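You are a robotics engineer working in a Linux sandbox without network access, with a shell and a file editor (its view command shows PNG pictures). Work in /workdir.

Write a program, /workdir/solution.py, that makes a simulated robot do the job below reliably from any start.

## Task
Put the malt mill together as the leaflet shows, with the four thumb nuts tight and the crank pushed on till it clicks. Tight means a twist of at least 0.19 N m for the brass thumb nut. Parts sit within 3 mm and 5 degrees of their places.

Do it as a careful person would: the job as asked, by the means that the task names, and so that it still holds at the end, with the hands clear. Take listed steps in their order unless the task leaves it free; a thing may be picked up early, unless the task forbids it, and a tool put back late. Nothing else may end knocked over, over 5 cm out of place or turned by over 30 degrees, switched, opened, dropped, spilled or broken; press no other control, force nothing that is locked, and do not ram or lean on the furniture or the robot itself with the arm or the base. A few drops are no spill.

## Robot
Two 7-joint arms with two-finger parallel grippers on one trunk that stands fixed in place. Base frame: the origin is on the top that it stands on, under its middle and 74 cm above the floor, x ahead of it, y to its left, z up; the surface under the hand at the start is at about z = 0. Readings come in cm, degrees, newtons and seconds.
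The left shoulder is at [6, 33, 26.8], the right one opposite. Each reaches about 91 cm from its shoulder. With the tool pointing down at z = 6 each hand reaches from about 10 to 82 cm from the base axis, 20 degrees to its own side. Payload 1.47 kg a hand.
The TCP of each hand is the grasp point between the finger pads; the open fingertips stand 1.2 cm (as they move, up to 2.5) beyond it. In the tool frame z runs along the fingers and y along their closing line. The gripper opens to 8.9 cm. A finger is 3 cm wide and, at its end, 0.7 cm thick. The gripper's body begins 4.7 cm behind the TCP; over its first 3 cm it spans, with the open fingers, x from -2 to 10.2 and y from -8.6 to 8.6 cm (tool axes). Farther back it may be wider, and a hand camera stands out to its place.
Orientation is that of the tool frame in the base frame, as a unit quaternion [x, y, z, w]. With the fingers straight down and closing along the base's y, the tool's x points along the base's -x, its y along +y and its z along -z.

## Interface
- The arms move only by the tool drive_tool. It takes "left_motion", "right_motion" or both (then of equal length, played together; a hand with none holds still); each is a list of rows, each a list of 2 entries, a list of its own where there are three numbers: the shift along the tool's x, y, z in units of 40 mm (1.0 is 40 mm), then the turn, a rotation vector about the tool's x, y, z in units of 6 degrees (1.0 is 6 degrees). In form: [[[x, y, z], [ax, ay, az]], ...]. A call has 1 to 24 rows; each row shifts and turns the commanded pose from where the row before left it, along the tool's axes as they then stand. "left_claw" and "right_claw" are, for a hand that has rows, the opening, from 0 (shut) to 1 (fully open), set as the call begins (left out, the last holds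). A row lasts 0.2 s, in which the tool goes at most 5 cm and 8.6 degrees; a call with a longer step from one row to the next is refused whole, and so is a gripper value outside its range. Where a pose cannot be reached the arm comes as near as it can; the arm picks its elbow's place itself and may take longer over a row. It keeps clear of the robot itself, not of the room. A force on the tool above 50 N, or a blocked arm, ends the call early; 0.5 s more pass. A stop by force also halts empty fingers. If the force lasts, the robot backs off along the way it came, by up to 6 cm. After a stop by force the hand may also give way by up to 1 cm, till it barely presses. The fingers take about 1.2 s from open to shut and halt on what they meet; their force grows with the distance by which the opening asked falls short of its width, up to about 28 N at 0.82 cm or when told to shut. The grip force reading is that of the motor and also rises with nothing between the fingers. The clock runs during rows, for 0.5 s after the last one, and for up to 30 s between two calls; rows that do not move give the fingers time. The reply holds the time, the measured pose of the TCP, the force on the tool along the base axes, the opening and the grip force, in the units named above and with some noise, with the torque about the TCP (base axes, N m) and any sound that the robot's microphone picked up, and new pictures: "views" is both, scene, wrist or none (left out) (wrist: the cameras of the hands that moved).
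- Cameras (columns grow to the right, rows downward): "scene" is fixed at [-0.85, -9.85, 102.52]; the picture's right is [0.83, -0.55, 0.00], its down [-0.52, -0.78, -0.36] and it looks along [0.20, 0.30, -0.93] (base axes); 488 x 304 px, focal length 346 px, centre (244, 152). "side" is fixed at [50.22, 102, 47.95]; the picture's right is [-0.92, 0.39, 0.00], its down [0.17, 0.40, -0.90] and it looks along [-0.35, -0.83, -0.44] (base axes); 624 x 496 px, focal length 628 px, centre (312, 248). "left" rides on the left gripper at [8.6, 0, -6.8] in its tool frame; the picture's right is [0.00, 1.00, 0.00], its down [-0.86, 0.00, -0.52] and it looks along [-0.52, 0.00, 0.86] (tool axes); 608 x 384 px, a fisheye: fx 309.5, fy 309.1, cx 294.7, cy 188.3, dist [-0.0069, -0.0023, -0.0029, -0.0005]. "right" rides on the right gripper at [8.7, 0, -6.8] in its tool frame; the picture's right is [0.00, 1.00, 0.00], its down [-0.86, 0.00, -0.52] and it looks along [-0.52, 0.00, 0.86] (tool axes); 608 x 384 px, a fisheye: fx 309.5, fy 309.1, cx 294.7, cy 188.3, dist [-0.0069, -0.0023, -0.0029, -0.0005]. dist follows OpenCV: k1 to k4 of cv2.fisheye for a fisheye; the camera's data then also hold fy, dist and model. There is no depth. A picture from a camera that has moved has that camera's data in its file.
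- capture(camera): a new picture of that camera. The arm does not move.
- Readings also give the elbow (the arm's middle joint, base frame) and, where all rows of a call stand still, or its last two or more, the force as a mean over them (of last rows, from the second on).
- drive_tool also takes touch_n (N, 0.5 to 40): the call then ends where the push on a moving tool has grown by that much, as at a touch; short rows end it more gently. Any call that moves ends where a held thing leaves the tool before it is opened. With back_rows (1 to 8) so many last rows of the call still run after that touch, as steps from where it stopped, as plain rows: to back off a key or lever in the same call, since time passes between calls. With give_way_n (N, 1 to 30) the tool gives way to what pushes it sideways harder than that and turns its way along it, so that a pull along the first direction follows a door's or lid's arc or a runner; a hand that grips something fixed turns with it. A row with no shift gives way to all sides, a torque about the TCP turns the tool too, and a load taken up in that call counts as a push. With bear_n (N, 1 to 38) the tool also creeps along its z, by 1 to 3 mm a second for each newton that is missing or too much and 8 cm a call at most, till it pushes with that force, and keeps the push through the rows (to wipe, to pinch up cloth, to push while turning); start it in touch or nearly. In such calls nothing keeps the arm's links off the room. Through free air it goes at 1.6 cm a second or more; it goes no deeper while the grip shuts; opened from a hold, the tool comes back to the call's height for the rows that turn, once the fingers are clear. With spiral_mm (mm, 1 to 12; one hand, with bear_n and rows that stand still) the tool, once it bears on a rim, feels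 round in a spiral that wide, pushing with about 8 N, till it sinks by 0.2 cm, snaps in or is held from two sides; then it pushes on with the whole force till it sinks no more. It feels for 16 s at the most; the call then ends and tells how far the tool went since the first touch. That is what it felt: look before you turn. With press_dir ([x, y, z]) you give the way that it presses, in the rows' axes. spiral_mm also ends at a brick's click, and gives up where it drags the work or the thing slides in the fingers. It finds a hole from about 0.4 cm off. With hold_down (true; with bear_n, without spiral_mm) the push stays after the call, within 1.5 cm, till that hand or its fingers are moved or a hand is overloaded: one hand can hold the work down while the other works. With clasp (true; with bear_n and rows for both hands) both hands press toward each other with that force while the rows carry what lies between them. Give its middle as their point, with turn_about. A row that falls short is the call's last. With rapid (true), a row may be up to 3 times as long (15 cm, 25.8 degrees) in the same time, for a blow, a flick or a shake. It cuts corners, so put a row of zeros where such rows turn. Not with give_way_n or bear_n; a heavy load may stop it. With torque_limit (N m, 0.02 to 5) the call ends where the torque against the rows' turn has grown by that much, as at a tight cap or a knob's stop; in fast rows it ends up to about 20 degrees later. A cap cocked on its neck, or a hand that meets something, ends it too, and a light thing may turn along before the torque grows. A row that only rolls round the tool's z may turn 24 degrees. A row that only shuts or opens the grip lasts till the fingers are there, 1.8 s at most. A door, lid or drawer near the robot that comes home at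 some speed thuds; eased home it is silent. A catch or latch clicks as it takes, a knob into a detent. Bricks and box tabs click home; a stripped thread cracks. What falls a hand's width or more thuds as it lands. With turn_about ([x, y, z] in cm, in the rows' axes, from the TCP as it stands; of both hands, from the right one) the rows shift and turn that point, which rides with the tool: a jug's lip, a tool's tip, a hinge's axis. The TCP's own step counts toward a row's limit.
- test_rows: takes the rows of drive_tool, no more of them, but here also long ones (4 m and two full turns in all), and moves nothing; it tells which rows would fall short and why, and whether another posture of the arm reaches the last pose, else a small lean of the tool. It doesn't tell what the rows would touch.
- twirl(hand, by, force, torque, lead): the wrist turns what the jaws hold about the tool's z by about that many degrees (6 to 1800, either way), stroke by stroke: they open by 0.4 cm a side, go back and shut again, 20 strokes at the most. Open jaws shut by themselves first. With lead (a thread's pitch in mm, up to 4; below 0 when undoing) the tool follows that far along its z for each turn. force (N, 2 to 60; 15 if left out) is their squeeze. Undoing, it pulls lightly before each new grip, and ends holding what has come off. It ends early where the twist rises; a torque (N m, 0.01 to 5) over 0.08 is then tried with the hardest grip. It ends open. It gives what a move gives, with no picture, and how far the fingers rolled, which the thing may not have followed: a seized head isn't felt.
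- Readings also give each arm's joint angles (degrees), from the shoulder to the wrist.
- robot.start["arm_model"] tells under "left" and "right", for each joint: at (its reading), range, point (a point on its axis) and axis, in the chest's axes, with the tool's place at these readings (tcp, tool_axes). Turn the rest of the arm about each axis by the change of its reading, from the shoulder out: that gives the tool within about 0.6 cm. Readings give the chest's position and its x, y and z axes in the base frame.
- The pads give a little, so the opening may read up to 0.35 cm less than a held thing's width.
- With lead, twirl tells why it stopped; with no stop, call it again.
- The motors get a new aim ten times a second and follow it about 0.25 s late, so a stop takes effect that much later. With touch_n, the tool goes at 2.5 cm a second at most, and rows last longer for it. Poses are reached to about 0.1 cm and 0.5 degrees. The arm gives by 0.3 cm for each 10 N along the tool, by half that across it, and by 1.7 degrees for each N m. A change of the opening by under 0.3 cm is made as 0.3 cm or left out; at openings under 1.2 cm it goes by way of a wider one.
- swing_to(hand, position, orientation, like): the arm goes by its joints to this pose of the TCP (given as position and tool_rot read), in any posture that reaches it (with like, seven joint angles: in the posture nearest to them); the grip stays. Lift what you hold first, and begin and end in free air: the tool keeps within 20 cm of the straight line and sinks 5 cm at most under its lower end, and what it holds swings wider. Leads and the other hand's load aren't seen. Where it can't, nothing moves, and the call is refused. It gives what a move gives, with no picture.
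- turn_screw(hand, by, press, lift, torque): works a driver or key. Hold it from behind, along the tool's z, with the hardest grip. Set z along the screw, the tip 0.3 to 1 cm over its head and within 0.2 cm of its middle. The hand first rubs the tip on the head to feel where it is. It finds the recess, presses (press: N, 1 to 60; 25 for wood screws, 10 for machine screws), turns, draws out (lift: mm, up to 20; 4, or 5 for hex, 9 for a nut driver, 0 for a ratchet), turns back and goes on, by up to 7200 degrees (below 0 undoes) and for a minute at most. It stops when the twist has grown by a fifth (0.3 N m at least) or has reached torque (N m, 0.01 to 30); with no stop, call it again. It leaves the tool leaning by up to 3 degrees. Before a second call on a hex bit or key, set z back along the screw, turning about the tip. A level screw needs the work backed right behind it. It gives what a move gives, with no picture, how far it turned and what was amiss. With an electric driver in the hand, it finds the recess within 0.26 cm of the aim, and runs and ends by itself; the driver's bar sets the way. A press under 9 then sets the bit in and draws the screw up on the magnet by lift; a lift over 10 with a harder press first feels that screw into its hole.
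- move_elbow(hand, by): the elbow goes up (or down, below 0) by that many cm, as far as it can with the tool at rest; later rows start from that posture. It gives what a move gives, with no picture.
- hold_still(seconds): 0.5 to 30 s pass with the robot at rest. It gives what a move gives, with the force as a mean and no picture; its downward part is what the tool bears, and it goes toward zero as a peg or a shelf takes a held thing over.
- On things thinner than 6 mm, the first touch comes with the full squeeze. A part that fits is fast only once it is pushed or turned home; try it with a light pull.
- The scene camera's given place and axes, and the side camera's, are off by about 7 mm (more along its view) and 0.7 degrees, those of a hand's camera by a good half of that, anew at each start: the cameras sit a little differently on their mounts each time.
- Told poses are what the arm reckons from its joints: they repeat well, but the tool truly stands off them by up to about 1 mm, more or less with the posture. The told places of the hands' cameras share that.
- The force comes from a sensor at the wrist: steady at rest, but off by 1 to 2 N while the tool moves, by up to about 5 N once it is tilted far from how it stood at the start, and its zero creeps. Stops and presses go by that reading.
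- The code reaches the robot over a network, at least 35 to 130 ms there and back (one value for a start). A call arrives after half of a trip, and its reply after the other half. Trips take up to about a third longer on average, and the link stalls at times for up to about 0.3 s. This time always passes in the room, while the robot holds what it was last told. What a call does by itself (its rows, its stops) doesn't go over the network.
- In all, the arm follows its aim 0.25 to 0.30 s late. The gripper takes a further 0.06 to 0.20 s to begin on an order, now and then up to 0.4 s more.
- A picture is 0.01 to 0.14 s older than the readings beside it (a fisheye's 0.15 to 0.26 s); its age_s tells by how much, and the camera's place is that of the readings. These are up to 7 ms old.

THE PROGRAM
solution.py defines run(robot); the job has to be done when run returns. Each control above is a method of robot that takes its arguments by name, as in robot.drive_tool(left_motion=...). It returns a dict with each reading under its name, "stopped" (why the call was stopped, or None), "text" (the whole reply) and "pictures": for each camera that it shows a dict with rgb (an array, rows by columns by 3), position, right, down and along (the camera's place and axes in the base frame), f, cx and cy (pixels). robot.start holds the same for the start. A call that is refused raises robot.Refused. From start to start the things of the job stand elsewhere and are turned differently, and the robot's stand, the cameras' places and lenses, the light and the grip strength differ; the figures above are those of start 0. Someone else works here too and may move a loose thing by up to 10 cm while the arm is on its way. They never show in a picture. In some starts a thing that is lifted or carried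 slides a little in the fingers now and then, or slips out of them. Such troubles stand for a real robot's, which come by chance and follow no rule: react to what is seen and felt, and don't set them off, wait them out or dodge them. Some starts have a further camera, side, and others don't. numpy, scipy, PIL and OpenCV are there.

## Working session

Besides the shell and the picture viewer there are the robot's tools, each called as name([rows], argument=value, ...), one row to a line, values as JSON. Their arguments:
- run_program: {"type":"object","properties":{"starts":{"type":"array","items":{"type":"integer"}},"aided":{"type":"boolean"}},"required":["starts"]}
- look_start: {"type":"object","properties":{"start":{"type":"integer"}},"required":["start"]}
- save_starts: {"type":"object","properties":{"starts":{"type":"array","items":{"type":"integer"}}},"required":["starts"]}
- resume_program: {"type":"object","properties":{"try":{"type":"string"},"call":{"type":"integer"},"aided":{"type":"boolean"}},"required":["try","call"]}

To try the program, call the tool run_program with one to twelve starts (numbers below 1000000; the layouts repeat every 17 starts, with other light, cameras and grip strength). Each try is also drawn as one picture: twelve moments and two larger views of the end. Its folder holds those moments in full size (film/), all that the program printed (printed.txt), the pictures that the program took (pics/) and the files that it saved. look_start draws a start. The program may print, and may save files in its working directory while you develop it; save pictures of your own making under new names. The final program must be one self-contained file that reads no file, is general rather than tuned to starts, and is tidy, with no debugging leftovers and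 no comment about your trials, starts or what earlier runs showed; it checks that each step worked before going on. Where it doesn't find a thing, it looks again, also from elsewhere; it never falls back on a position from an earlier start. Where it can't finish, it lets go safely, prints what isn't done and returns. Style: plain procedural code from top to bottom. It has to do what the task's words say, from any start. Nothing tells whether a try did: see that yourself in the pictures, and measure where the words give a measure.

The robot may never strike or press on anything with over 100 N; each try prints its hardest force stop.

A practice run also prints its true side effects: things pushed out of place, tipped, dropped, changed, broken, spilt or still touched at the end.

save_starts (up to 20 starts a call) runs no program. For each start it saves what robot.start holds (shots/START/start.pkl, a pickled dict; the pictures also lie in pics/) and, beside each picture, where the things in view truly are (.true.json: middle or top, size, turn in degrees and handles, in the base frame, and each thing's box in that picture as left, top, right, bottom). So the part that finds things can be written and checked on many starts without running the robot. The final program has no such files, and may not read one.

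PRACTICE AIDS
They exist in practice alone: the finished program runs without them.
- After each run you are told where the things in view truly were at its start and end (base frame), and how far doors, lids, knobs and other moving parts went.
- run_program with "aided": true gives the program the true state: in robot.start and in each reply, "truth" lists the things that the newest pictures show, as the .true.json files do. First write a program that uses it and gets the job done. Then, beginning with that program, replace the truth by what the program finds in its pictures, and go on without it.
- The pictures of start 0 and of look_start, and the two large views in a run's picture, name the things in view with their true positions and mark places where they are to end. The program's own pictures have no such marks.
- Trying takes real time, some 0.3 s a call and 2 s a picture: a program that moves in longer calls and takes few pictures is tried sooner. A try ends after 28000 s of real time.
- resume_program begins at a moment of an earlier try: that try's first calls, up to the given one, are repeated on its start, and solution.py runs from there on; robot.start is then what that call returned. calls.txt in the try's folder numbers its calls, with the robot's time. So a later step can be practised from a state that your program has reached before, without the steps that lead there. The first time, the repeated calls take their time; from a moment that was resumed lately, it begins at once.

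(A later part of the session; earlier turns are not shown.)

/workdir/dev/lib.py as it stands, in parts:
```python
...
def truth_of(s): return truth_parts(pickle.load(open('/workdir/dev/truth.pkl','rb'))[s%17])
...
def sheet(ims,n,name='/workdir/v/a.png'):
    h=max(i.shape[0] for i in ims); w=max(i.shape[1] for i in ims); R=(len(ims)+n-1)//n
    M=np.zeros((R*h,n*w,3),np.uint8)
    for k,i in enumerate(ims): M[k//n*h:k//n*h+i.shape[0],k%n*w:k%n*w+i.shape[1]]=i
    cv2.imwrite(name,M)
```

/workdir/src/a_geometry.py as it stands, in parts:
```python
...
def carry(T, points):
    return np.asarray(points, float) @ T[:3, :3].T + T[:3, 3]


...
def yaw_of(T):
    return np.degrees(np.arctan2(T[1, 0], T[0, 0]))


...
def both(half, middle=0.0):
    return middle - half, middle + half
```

```bash
cd /workdir; cat src/f_find.py; cat dev/mk.sh dev/dbg.py dev/d2.py
```

```text
# ---------------------------------------------------------------- finding the parts
# Pictures are mapped onto a level grid at the height of a part's top. There the part is a flat
# pattern of edges and colours, which is tried at every place and yaw.

CELL = 0.25
ROLLERS = ('idler', 'drive')
TABLE = np.array([[-12.0, -34.0], [66.0, 72.0]])


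def spots(xs, ys, colour):
    return [(x, y, colour) for x in xs for y in ys]


def pattern(height, period, edges, colours, least):
    """The top height, the yaw after which the pattern repeats, its edges and coloured spots, and the least match that counts."""
    return {'height': height, 'period': period, 'edges': np.concatenate(edges), 'colours': colours, 'least': least}


def flat(*corners):
    return np.concatenate([line((*a, 0), (*b, 0), step=0.7) for a, b in zip(corners, corners[1:])])


BEAM_OUTLINE = [rectangle(both(0.8), both(6.2), 0, 0.7)] + [ring((0, s * STUD_Y, 0), 2, 0.36, 4) for s in SIDES]
BEAM_SPOTS = ((-0.3, 0.3), (-5.7, -3.9, -2.7, 0, 2.7, 3.9, 5.7))
PATTERNS = {
    'leaflet': pattern(0, 360, [flat((0, -21), (0, 21))] + [flat((0, 21 * s), (1.5, 21 * s)) for s in SIDES],
                       spots([1], range(-20, 21, 2), 'paper') + spots([-1], range(-20, 21, 2), 'mat')
                       + spots([0.3, 0.6, 0.9], (-23, -22, 22, 23), 'mat'), 0.2),
    'frame': pattern(PLATE_TOP, 180, [rectangle(both(0.8, s * PLATE_X), both(6.2), 0, 0.7) for s in SIDES],
                     spots((-6, 6), range(-4, 5), 'grey') + spots((-3, 0, 3), (-2, 0, 2), 'wood'), 0.4),
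    'cradle': pattern(2.3, 180, [rectangle(both(0.5, s * 5.9), both(6), 0, 0.7) for s in SIDES],
                      spots((-5.9, 5.9), (-5, -2, -1, 0, 1, 2, 5), 'wood') + spots((-3, 0, 3), [0], 'wood') + spots((-8, 8), (-1, 1), 'mat'), 0.35),
    'drive': pattern(2.2, 360, [rectangle(both(5), both(1.5), 0, 0.7), rectangle((-8.8, -5), both(0.4), 0, 0.7),
                                rectangle((5, SHAFT_END), both(0.4), 0, 0.5)],
                     spots((-8, -3, 3, 9.3, 9.6, 9.9, 10.2, 10.5, 10.8), [0], 'grey'), 0.35),
    'idler': pattern(2.2, 180, [rectangle(both(5), both(1.5), 0, 0.7)] + [rectangle(both(1.9, 6.9 * s), both(0.4), 0, 0.7) for s in SIDES],
                     spots((-8, -3, 0, 3, 8), [0], 'grey') + spots((-10.2, 10.2), [0], 'mat'), 0.35),
    'hopper': pattern(10, 180, [rectangle(both(8.4), both(6.3), 0, 0.7)], spots((-6, -3, 0, 3, 6), (-4.5, 4.5), 'grey'), 0.4),
    'crank': pattern(1.3, 360, [rectangle((0, 2.4), both(1.2), 0, 0.5), flat((1.6, 1.2), (1.6, 8.4)), flat((2.3, 1.2), (2.3, 6.2)),
                                rectangle((2.3, 9.2), both(1.2, CRANK_THROW), 0, 0.7)],
                     spots((3, 4.4, 5.8, 7.2, 8.6), (6.9, 7.9), 'red') + spots((0.6, 1.8), (-0.5, 0.5), 'dark') + spots([2], (2, 3.5, 5), 'dark'), 0.35),
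    'block': pattern(2.2, 180, BEAM_OUTLINE, spots(*BEAM_SPOTS, 'brass'), 0.45),
    'bar': pattern(1.6, 180, BEAM_OUTLINE, spots(*BEAM_SPOTS, 'dark'), 0.35),
    'nut': pattern(1.7, 1, [ring((0, 0, 0), 2, 1.27, 20), ring((0, 0, 0), 2, 0.31, 4)],
                   spots((-0.6, 0.6), (-0.6, 0.6), 'brass') + spots((-0.85, 0.85), [0], 'brass') + spots((-2, 2), (-2, 2), 'mat'), 0.4),
}


def ramp(value, low, high):
    return np.clip((value - low) / (high - low), 0, 1)


def grid(area, height, cell):
    xs, ys = [np.arange(low + cell / 2, high, cell) for low, high in area.T]
    return np.stack([*np.meshgrid(xs, ys, indexing='ij'), np.full((len(xs), len(ys)), height)], -1)


def tints(image):
    """Logarithmic warmth, redness and brightness of the square roots of RGB values."""
    red, green, blue = np.moveaxis(2 * np.log(image), -1, 0)
    return np.stack([red - blue, red - green, green], -1)


def mat_tints(job, view):
    """The tints of the mat: the commonest bluish colour on the table."""
    pixels = project(job, view, grid(np.array([[0, -34], [50, 58]]), 0, 1.0))
    seen = tints(sample(view['image'], pixels)[in_picture(view, pixels)])
    seen = seen[seen[:, 2] > np.percentile(seen[:, 2], 20)]
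    return np.median(seen[seen[:, 0] <= np.percentile(seen[:, 0], 45)], 0)


def colours_of(job, view, image):
    warm, red, bright = np.moveaxis(tints(image) - mat_tints(job, view), -1, 0)
    plain = 1 - ramp(red, 0.65, 0.9)
    return {'mat': (1 - ramp(warm, 0.1, 0.22)) * ramp(bright, -1.1, -0.7), 'red': ramp(red, 0.6, 0.9),
            'brass': np.maximum(ramp(warm, 0.6, 0.95), ramp(warm, 0.2, 0.35) * ramp(bright, 0.45, 0.7)) * plain,
            'wood': ramp(warm, 0.45, 0.65) * plain, 'dark': ramp(-bright, 0.25, 0.6) * (1 - ramp(warm, 0.55, 0.75)),
            'grey': ramp(warm, 0.08, 0.18) * (1 - ramp(warm, 0.45, 0.6)), 'paper': ramp(warm, 0.15, 0.28) * ramp(bright, 0, 0.2)}


def edge_maps(image, grain):
    """For each of BINS directions of the normal, measured from the first axis, how clear an edge each pixel is."""
    down, across = np.gradient(image, axis=(0, 1))
    dd, da, aa = (down * down).sum(-1), (down * across).sum(-1), (across * across).sum(-1)
    angles = np.arange(BINS) * np.pi / BINS
    slopes = [np.sqrt(np.maximum(dd * c * c + 2 * da * c * s + aa * s * s, 0)) for c, s in zip(np.cos(angles), np.sin(angles))]
    return [(np.maximum(slopes[k] - slopes[k - BINS // 2], 0) / (slopes[k] + 4 * grain)).astype(np.float32) for k in range(BINS)]


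def level_maps(job, views, area, height):
    """Edge and colour maps of a level, averaged over the pictures in which each cell is in sight."""
    points, sums, count = grid(area, height, CELL), {}, 0
    coarse = points[2::4, 2::4]
    for view in views:
        pixels = project(job, view, points)
        eye = camera_of(job, view)[:3, 3]
        clear = ~hidden(screens(job, view), eye, coarse.reshape(-1, 3) - (0, 0, 0.2)).reshape(coarse.shape[:2])
        weight = in_picture(view, pixels) * cv2.resize(clear.astype(np.float32), points.shape[1::-1])
        weight = (weight * ((eye[2] - height) / norm(points - eye)) ** 3).astype(np.float32)
        image = sample(view['image'], pixels)
        for name, layer in [*enumerate(edge_maps(image, view['grain'])), *colours_of(job, view, image).items()]:
            sums[name] = sums.get(name, 0) + weight * layer
        count = count + weight
    return {name: (layer / (count + 0.05)).astype(np.float32) for name, layer in sums.items()}


def candidates(job, views, kind, area, count):
    """The poses on the mat at which a kind of part fits the pictures best."""
    plan = PATTERNS[kind]
    pad = int(norm(plan['edges'][:, :2]).max() / CELL) + 12
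    maps = level_maps(job, views, area + np.array([[-1], [1]]) * pad * CELL, plan['height'])
    rows, columns = np.array(maps[0].shape) - 2 * pad

    def mean_of(points, names):
        cells = np.round(points / CELL).astype(int) + pad
        return sum(maps[name][r:r + rows, c:c + columns] for (r, c), name in zip(cells, names)) / len(names)

    yaws = np.arange(-12, 12.1, 1) if kind == 'leaflet' else np.arange(0, plan['period'], 3)
    best, best_yaw = np.zeros((rows, columns)), np.zeros((rows, columns))
    for yaw in yaws:
        R = rot(2, yaw)[:2, :2]
        normals = np.degrees(np.arctan2(plan['edges'][:, 4], plan['edges'][:, 3])) + yaw + 90
        edges = mean_of(plan['edges'][:, :2] @ R.T, np.round(normals * BINS / 180).astype(int) % BINS)
        colours = mean_of(np.array([spot[:2] for spot in plan['colours']]) @ R.T, [spot[2] for spot in plan['colours']])
        score = edges * (colours + 0.1)
        best_yaw[score > best] = yaw
        best = np.maximum(best, score)
    found = []
    for _ in range(count):
        r, c = np.unravel_index(best.argmax(), best.shape)
        found.append((best[r, c], shift(*(area[0] + (np.array([r, c]) + 0.5) * CELL), plan['height'] if kind in ROLLERS else SHAPES[kind]['rest']) @ turn(2, best_yaw[r, c])))
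        best[max(r - 7, 0):r + 8, max(c - 7, 0):c + 8] = 0
    return found


LYING = (0.5, 0.5, 0.04, 0.15, 0.15, 3)


def belief(job, views, part):
    """How well a part matches the pictures that show it, the near ones counting most."""
    scores, counts = np.array([match(job, view, part) for view in views]).T
    weights = counts / np.array([norm(camera_of(job, view)[:3, 3] - place_in(view, part)[:3, 3]) for view in views]) ** 2
    return scores @ weights / (weights.sum() + 1e-9)


def overlaps(job, part):
    """Whether a part would lie inside something else."""
    inner = SHAPES[part['kind']]['balls'][:, :3]
    if not len(inner):
        return False
    others = [solids_of(other) for other in job['parts'] if other is not part and not other.get('lost') and not other.get('hand')]
    return distance_to(np.concatenate([ROOM[3:]] + others), carry(part['pose'], inner)).min() < 0


def find(job, views, kind, area=TABLE):
    """Look for the lost parts of a kind in these pictures."""
    missing = [part for part in job['parts'] if part['kind'] == kind and part.get('lost')]
    rated, trial = [], missing[0]
    last_seen = trial['pose']
    found = candidates(job, views, kind, area, 3 + 4 * len(missing))
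    for score, T in found:
        trial['pose'] = T
        if score < max(0.2, 0.5 * found[0][0]) or overlaps(job, trial):
            continue
        trial['lost'] = False
        refine(job, views, [(trial, (0.5, 0.5, 0.5, 1, 1, 3) if kind in ROLLERS else LYING)], blurs=(2.5, 1.5, 1.0))
        rated.append((score, belief(job, views, trial), trial['pose']))
        trial['lost'] = True
    trial['pose'] = last_seen
    for score, fit, T in sorted(rated, key=lambda rating: -rating[0] * rating[1]):
        if missing and fit > PATTERNS[kind]['least'] and not overlaps(job, {'kind': kind, 'pose': T}):
            missing.pop(0).update(pose=T, lost=False, rating=(score, fit))
    return not missing


def label_redness(job, views, frame, side):
    """How red one long face of the wooden base is in the pictures that show it, or None."""
    points = carry(frame['pose'], [(x, 7.55 * side, z) for x in np.linspace(-2.8, 2.8, 15) for z in (0.5, 0.8, 1.1, 1.4)])
    shares = []
    for view in views:
        eye, pixels = camera_of(job, view)[:3, 3], project(job, view, points)
        seen = in_picture(view, pixels) & ~hidden(screens(job, view), eye, points)
        if seen.mean() > 0.5 and side * unit(eye - points[0]) @ frame['pose'][:3, 1] > 0.15:
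            shares.append((tints(sample(view['image'], pixels[None, seen]))[..., 1] - mat_tints(job, view)[1]).mean())
    return max(shares, default=None)


def mat_end(job, views):
    """The y at which the mat ends and the neighbouring work place begins."""
    area = np.array([[0.0, 52], [56, 72]])
    share = np.percentile(level_maps(job, views, area, 0)['mat'], 75, axis=0)
    return area[0, 1] + CELL * (share > 0.5).sum()


def look_at(job, hand, target, distance, yaws=range(0, 360, 45), tilts=(20, 5)):
    """A picture of a point from above, with the wrist turned to one of the yaws."""
    aim = shift(*-carry(MOUNT, (0, -0.15 * distance, distance)))
    go_to_any(job, hand, [(shift(*target) @ turn(2, yaw) @ turn(1, tilt) @ DOWN @ aim, 0.3 * abs(tilt - tilts[0]))
                          for yaw in yaws for tilt in tilts])
    return look(job, hand)


SURVEY = {'right': [((30, -10, 0), (180, 135, 225)), ((12, 8, 0), (90, 45, 135)), ((42, 8, 0), (0, -45, 45))],
          'left': [((32, 30, 0), (180, 225, 135)), ((38, 48, 0), (270, 315, 0)), ((14, 50, 0), (270, 225, 315))]}
UNSEEN = np.array([box((-5, 99), (-28, 199), (0, 16)), hull([(x, y, z) for x, z in ((42, 0), (55, 28), (70, 28), (70, 0)) for y in (-15, 56)])])


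#!/bin/bash
# mk.sh extra.py... -> solution.py = src/*.py + extras
cd /workdir; cat src/*.py "$@" > solution.py; python3 -c "import ast;ast.parse(open('solution.py').read())"
import pickle, time, sys, traceback, copy
np.set_printoptions(precision=2, suppress=True, linewidth=160)
LOG=[]
JOB={}
_call=call
def call(job, control, **a):
    t0=time.time()
    r=_call(job, control, **a)
    JOB['job']=job
    LOG.append(dict(control=control,args=a,reply=r,now=job['now'],real=time.time()-t0,job=copy.deepcopy({k:v for k,v in job.items() if k in ('parts','mount','room')})))
    if r.get('stopped'): print('   #%d STOP'%len(LOG),r['stopped'][:250])
    for l in r['text'].split('\n'):
        if l.strip() and not l.startswith(('left_','right_','t:','chest','taken','left joints','right joints','stopped')) and control!='capture': print('   #%d text:'%len(LOG),l[:400])
    return r
def dump():
    pickle.dump(LOG,open('log.pkl','wb'))
def say(job,h,tag=''):
    n=job['now']; print('#%d t%.0f %s'%(len(LOG),n['t'],tag),np.array(n[h+'_position']),'F',n[h+'_contact_force'],'T',n[h+'_ft_torque'],'gap',n[h+'_finger_gap'],n[h+'_grip_force'])
def known_job(robot):
    job=pickle.load(open('/workdir/dev/job007.pkl','rb'))
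    for p in job['parts']:
        z=2.2 if p['kind'] in('drive','idler') else SHAPES[p['kind']]['rest']
        p['pose']=shift(*p['pose'][:2,3],z)@turn(2,yaw_of(p['pose']))
    job.update(robot=robot,now=robot.start,room=np.concatenate([ROOM,[box((10,99),(64,199),(0,10.5))]]))
    return job
def kinds(job,k): return [p for p in job['parts'] if p['kind']==k]
def hold(job,h,tag='',s=0.6):
    call(job,'hold_still',seconds=s); say(job,h,tag)
def grip_at(point,depth,yaw,gap=2,lean=0):
    return shift(*point)@turn(2,yaw)@DOWN@turn(0,lean)@shift(z=depth-fingertip(gap))
def goto(job,h,poses):
    q,c=best_posture(job,h,poses,tool_balls(job,h))
    if q is None: raise Stuck('no posture')
    travel(job,h,q); glide(job,h,poses[0])
from lib import *
KINDS=['frame','leaflet','hopper','drive','idler','cradle','crank','block','block','bar','bar','nut','nut','nut','nut']
for s in map(int,sys.argv[1:]):
    V=views_of(survey_run(s)); TR=truth_of(s); t=time.time()
    job=dict(parts=[dict(kind=k,pose=np.eye(4),lost=True) for k in KINDS],mount={h:MOUNT for h in HANDS})
    F=job['parts'][0]
    sc,F['pose']=candidates(job,V,'frame',TABLE,1)[0]; F['lost']=False; F['rating']=(sc,0)
    refine(job,V,[(F,LYING)],(.3,.3,.3,.4,.4,.4),blurs=(5,4,3,2,1.2))
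    for k in dict.fromkeys(KINDS[1:]): find(job,V,k)
    refine(job,V,[(p,LYING) for p in job['parts'] if not p['lost'] and p['kind'] not in('leaflet','cradle')],(.2,.2,.2,.3,.3,.3),blurs=(1.5,1,0.8))
    out=[]; worst=0
    for p in job['parts']:
        e=min(norm(p['pose'][:2,3]-q['pose'][:2,3]) for q in TR if q['kind']==p['kind']); 
        if p['kind']=='drive': e+=norm(p['pose'][:3,0]-[q for q in TR if q['kind']=='drive'][0]['pose'][:3,0])
        if p['lost']: out.append(p['kind']+' LOST')
        elif e>0.5: out.append('%s WRONG %.1f %s %s'%(p['kind'],e,p['pose'][:2,3].round(),np.round(p['rating'],2)))
        else: worst=max(worst,e); out.append('%s%2d/%2d'%(p['kind'][:2],*(100*np.array(p['rating']))))
    ok=abs(wrap(yaw_of(F['pose'])-yaw_of([q for q in TR if q['kind']=='frame'][0]['pose'])))<90
    r=[label_redness(job,V,F,sd) for sd in ((-1,1) if ok else (1,-1))]
    print(s,' '.join(out),'e%.2f'%worst,[x and round(float(x),2) for x in r],mat_end(job,V),'%.0fs'%(time.time()-t),flush=True)
    pickle.dump(job,open(f'dev/job_s{s}.pkl','wb'))
```

```bash
cd /workdir; cat dev/lib.py dev/fake.py dev/x2.py dev/x3.py; cat dev/lay.py
```

```text
import glob,pickle,sys,time,json
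for f in sorted(glob.glob('/workdir/src/*.py')): exec(compile(open(f).read(),f,'exec'))
np.set_printoptions(precision=3,suppress=True,linewidth=170)
def views_of(run):
    V=[]
    for k,e in enumerate(pickle.load(open(run+'/log.pkl','rb'))):
        for h,p in e['reply']['pictures'].items():
            if h in HANDS:
                n=e['now']; v=new_view(p,h,pose(n[h+'_position'],Rotation.from_quat(n[h+'_tool_rot']).as_matrix()),n[h+'_finger_gap']); v['n']=k+1; v['log']=e; V.append(v)
    return V
def truth_parts(things):
    out=[]
    for t in things:
        T=shift(*t['centre'][:2])@turn(2,t['yaw']); n=t['name']
        if 'frame' in n: out.append(dict(kind='frame',pose=T))
        elif 'bearing block' in n: out.append(dict(kind='block',pose=T))
        elif 'bearing bar' in n: out.append(dict(kind='bar',pose=T))
        elif 'thumb nut' in n: out.append(dict(kind='nut',pose=T))
        elif 'hopper' in n: out.append(dict(kind='hopper',pose=T))
        elif 'cradle' in n: out.append(dict(kind='cradle',pose=T))
        elif 'idler' in n: out.append(dict(kind='idler',pose=T@turn(2,90)@shift(z=2.2)))
        elif 'drive roller' in n: out.append(dict(kind='drive',pose=T@turn(2,90)@shift(-1.2,0,2.2)))
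        elif 'crank' in n: out.append(dict(kind='crank',pose=T@shift(-3.7,4.6,1.2)@turn(2,-90)))
        elif 'leaflet' in n: out.append(dict(kind='leaflet',pose=T@turn(2,90)@shift(-9.65)))
    return out
def truth_of(s): return truth_parts(pickle.load(open('/workdir/dev/truth.pkl','rb'))[s%17])
def survey_run(s): return glob.glob(f'/workdir/runs/0[01][09]_start{s}')[0]
def overlay(job,view,parts=None,s=2,crop=None,gamma=0.7):
    im=cv2.resize(view['picture']['rgb'][...,::-1],None,fx=s,fy=s,interpolation=cv2.INTER_CUBIC); im=(255*(im/255.)**gamma).astype(np.uint8)
    S=screens(job,view); al=[]
    for part in parts or [p for p in job['parts'] if not p.get('on') and p.get('hand') in (None,view['hand'])]:
        _,px,n=outline(job,view,part,S)
        if len(px)<2: continue
        o,c=edges_near(view,px,n,3); q=(c*np.exp(-0.5*o**2)).max(1); al.append(px)
        for p,g in zip(px,q): cv2.circle(im,tuple(np.round(((p+0.5)*s-0.5)*16).astype(int)),14,(0,255,0) if g>0.4 else (0,0,255),-1,cv2.LINE_AA,4)
    if crop and al:
        al=np.concatenate(al); a=((al.min(0)-crop)*s).clip(0).astype(int); b=((al.max(0)+crop)*s).astype(int); im=im[a[1]:b[1],a[0]:b[0]]
    return im[::-1,::-1].copy()
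def sheet(ims,n,name='/workdir/v/a.png'):
    h=max(i.shape[0] for i in ims); w=max(i.shape[1] for i in ims); R=(len(ims)+n-1)//n
    M=np.zeros((R*h,n*w,3),np.uint8)
    for k,i in enumerate(ims): M[k//n*h:k//n*h+i.shape[0],k%n*w:k%n*w+i.shape[1]]=i
    cv2.imwrite(name,M)
# kinematic stand-in for the robot, for planning tests
from lib import *
class Fake:
    class Refused(Exception): pass
    def __init__(s,start):
        s.start=pickle.load(open(f'/workdir/shots/{start}/start.pkl','rb')); s.q={h:np.array(s.start[h+'_joint angles']) for h in HANDS}; s.gap={h:8.88 for h in HANDS}; s.n=0; s.verbose=True
    def state(s):
        r=dict(stopped=None,text='',pictures=s.start['pictures'],t=0)
        for h in HANDS:
            T=tool_at(h,s.q[h]); r.update({h+'_position':T[:3,3],h+'_tool_rot':Rotation.from_matrix(T[:3,:3]).as_quat(),h+'_joint angles':s.q[h],h+'_finger_gap':s.gap[h]})
        return r
    def swing_to(s,hand,position,orientation,like):
        s.q[hand]=np.array(like); s.n+=1
        if s.verbose: print('  swing',hand,np.round(position),np.round(like))
        return s.state()
    def drive_tool(s,**a): return s.state()
def run(robot):
    job=known_job(robot); h='right'
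    try:
        park(job,'left')
        F=kinds(job,'frame')[0]
        G=F['pose']@grip_at((-6,0,PLATE_TOP),3.6,90)
        set_gap(job,h,4); goto(job,h,[shift(z=10)@G,G]); hold(job,h,'hover'); look(job,h)
        glide(job,h,G,touch_n=8); hold(job,h,'down'); set_gap(job,h,0); hold(job,h,'shut')
        glide(job,h,shift(y=-1)@G,step=0.2); hold(job,h,'slide y')
        glide(job,h,G,step=0.2); hold(job,h,'slide back')
        glide(job,h,shift(z=1.0)@G,step=0.3); hold(job,h,'lift 1')
        glide(job,h,shift(z=5)@G,step=0.5); hold(job,h,'lift 5'); look(job,h)
        N=shift(-6.5,1)@F['pose']@turn(2,-45)@inv(F['pose'])@G
        glide(job,h,shift(z=5)@N,step=1); hold(job,h,'moved'); look(job,h)
        glide(job,h,N,step=0.3); hold(job,h,'down')
        set_gap(job,h,4); glide(job,h,shift(z=14)@N); look(job,h)
        print([round(e['real'],1) for e in LOG])
    finally: dump()
def run(robot):
    job=dict(robot=robot,now=robot.start,parts=[],room=np.concatenate([ROOM,UNSEEN]),mount={h:MOUNT for h in HANDS})
    F=[t for t in robot.start['truth'] if 'frame' in t['name']][0]['centre']
    try:
        for h in ('right','left'):
            park(job,OTHER[h])
            for target,yaws in SURVEY[h]:
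                try: look_at(job,h,target,44,yaws)
                except Stuck as e: print(h,target,e)
            for yaws in ((90,135),(270,315)):
                try: look_at(job,h,(*F[:2],8),27,yaws,(10,20))
                except Stuck as e: print(h,yaws,e)
    finally: dump()
import sys,pickle,json,glob; sys.path.insert(0,'dev')
exec(open('src/a_geometry.py').read())
ims=[]
S=4.2
def P(p): return (int((66-p[1])*S),int((68-p[0])*S))
def poly(im,T,xs,ys,c,t=1):
    cv2.polylines(im,[np.array([P(p) for p in carry(T,[(xs[0],ys[0],0),(xs[1],ys[0],0),(xs[1],ys[1],0),(xs[0],ys[1],0)])])],True,c,t)
for s in range(17):
    seen={}
    for f in glob.glob(f'shots/{s}/pics/*.true.json'):
        d=json.load(open(f)); d=d if isinstance(d,list) else d['things']
        for t in d: seen[(t['name'],tuple(t['centre']))]=t
    im=np.full((int(76*S),int(90*S),3),255,np.uint8)
    cv2.circle(im,P((6,33)),int(6.5*S),(0,0,0),1); cv2.circle(im,P((0,0)),int(4.8*S),(0,0,0),1)
    for t in seen.values():
        T=shift(*t['centre'][:2])@turn(2,t['yaw']); n=t['name']; z=t['size']
        if 'roller' in n and 'cradle' not in n: T=T@turn(2,90); z=[z[2],3]
        if 'crank' in n: z=[9.8,9.2]
        c=(0,140,255) if 'block' in n else (0,0,0) if 'bar' in n else (0,180,180) if 'nut' in n else (0,0,255) if 'crank' in n else (150,150,150)
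        if 'frame' in n:
            c=(255,0,0); poly(im,T,(8.5,19),both(1.2,-1.6),(0,0,255),2); print(s,t['centre'],t['yaw'])
        poly(im,T,both(z[0]/2),both(z[1]/2),c)
    cv2.putText(im,str(s),(3,20),0,0.7,(0,0,0),2); im[:,0]=0; im[0]=0; ims.append(im)
while len(ims)%5: ims.append(ims[0]*0)
cv2.imwrite('v/a.png',np.vstack([np.hstack(ims[i:i+5]) for i in range(0,len(ims),5)]))
```

View /workdir/start0/pics/000_side.png

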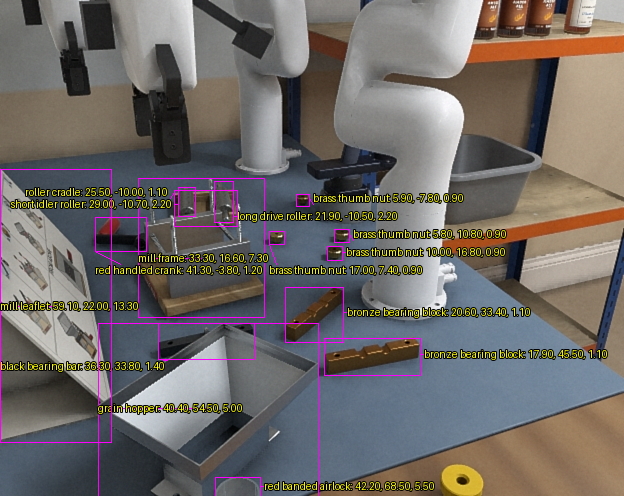

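```bash
cd /workdir; cat > dev/lay2.py <<'EOF'
from lib import *
ims=[];S=4.2
def P(p): return (int((68-p[1])*S),int((68-p[0])*S))
def poly(im,T,xs,ys,c,t=1):
    cv2.polylines(im,[np.array([P(p) for p in carry(T,[(xs[0],ys[0],0),(xs[1],ys[0],0),(xs[1],ys[1],0),(xs[0],ys[1],0)])])],True,c,t)
for s in range(17):
    im=np.full((int(76*S),int(95*S),3),255,np.uint8)
    cv2.circle(im,P((6,33)),int(6.5*S),(0,0,0),1); cv2.circle(im,P((0,0)),int(4.8*S),(0,0,0),1); cv2.circle(im,P((6,-33)),int(6.5*S),(0,0,0),1)
    for x in range(0,70,10):
        for y in range(-20,70,10): cv2.circle(im,P((x,y)),1,(200,200,200),-1)
    for p in truth_of(s):
        T=p['pose'];k=p['kind']
        if k=='frame': poly(im,T,both(8.5),both(7.5),(255,0,0)); poly(im,T,(8.5,19),both(1.2,-1.6),(255,0,0)); print(s,T[:2,3].round(1),round(yaw_of(T)))
        if k=='block': poly(im,T,both(.8),both(6.2),(0,140,255),2)
        if k=='bar': poly(im,T,both(.8),both(6.2),(0,0,0),2)
        if k=='nut': cv2.circle(im,P(T[:2,3]),5,(0,180,180),-1)
        if k=='hopper': poly(im,T,both(8.5),both(6.4),(120,120,120))
        if k=='cradle': poly(im,T,both(6.4),both(6),(0,120,0))
        if k=='drive': poly(im,T,(-8.8,11.2),both(.4),(0,120,0))
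        if k=='idler': poly(im,T,(-8.8,8.8),both(.4),(0,120,0))
        if k=='crank': poly(im,T,(0,2.4),(-1.2,8.4),(0,0,255)); poly(im,T,(2.3,9.2),both(1.2,7.4),(0,0,255),2)
        if k=='leaflet': poly(im,T,(0,19),both(21),(180,0,180))
    cv2.putText(im,str(s),(3,20),0,0.7,(0,0,0),2); im[:,0]=0; im[0]=0; ims.append(im)
sheet(ims,5)
EOF
cd dev && python3 lay2.py
```

```text
0 [33.3 16.6] 94
1 [27.8 21.1] 3
2 [22.4 28. ] -85
3 [18.4 19.1] 93
4 [28.5 20.1] -93
5 [25.5 13.3] -174
6 [21.4 24.7] -97
7 [27.7 27. ] -93
8 [26.6 27.1] 116
9 [30.4 18. ] -96
10 [29.7 16.8] -94
11 [22.5 23. ] 82
12 [26.8 17.9] 180
13 [29.5 12.9] -178
14 [28.8 25.7] -87
15 [25.8 14.9] -91
16 [30.1 23.4] 13
```

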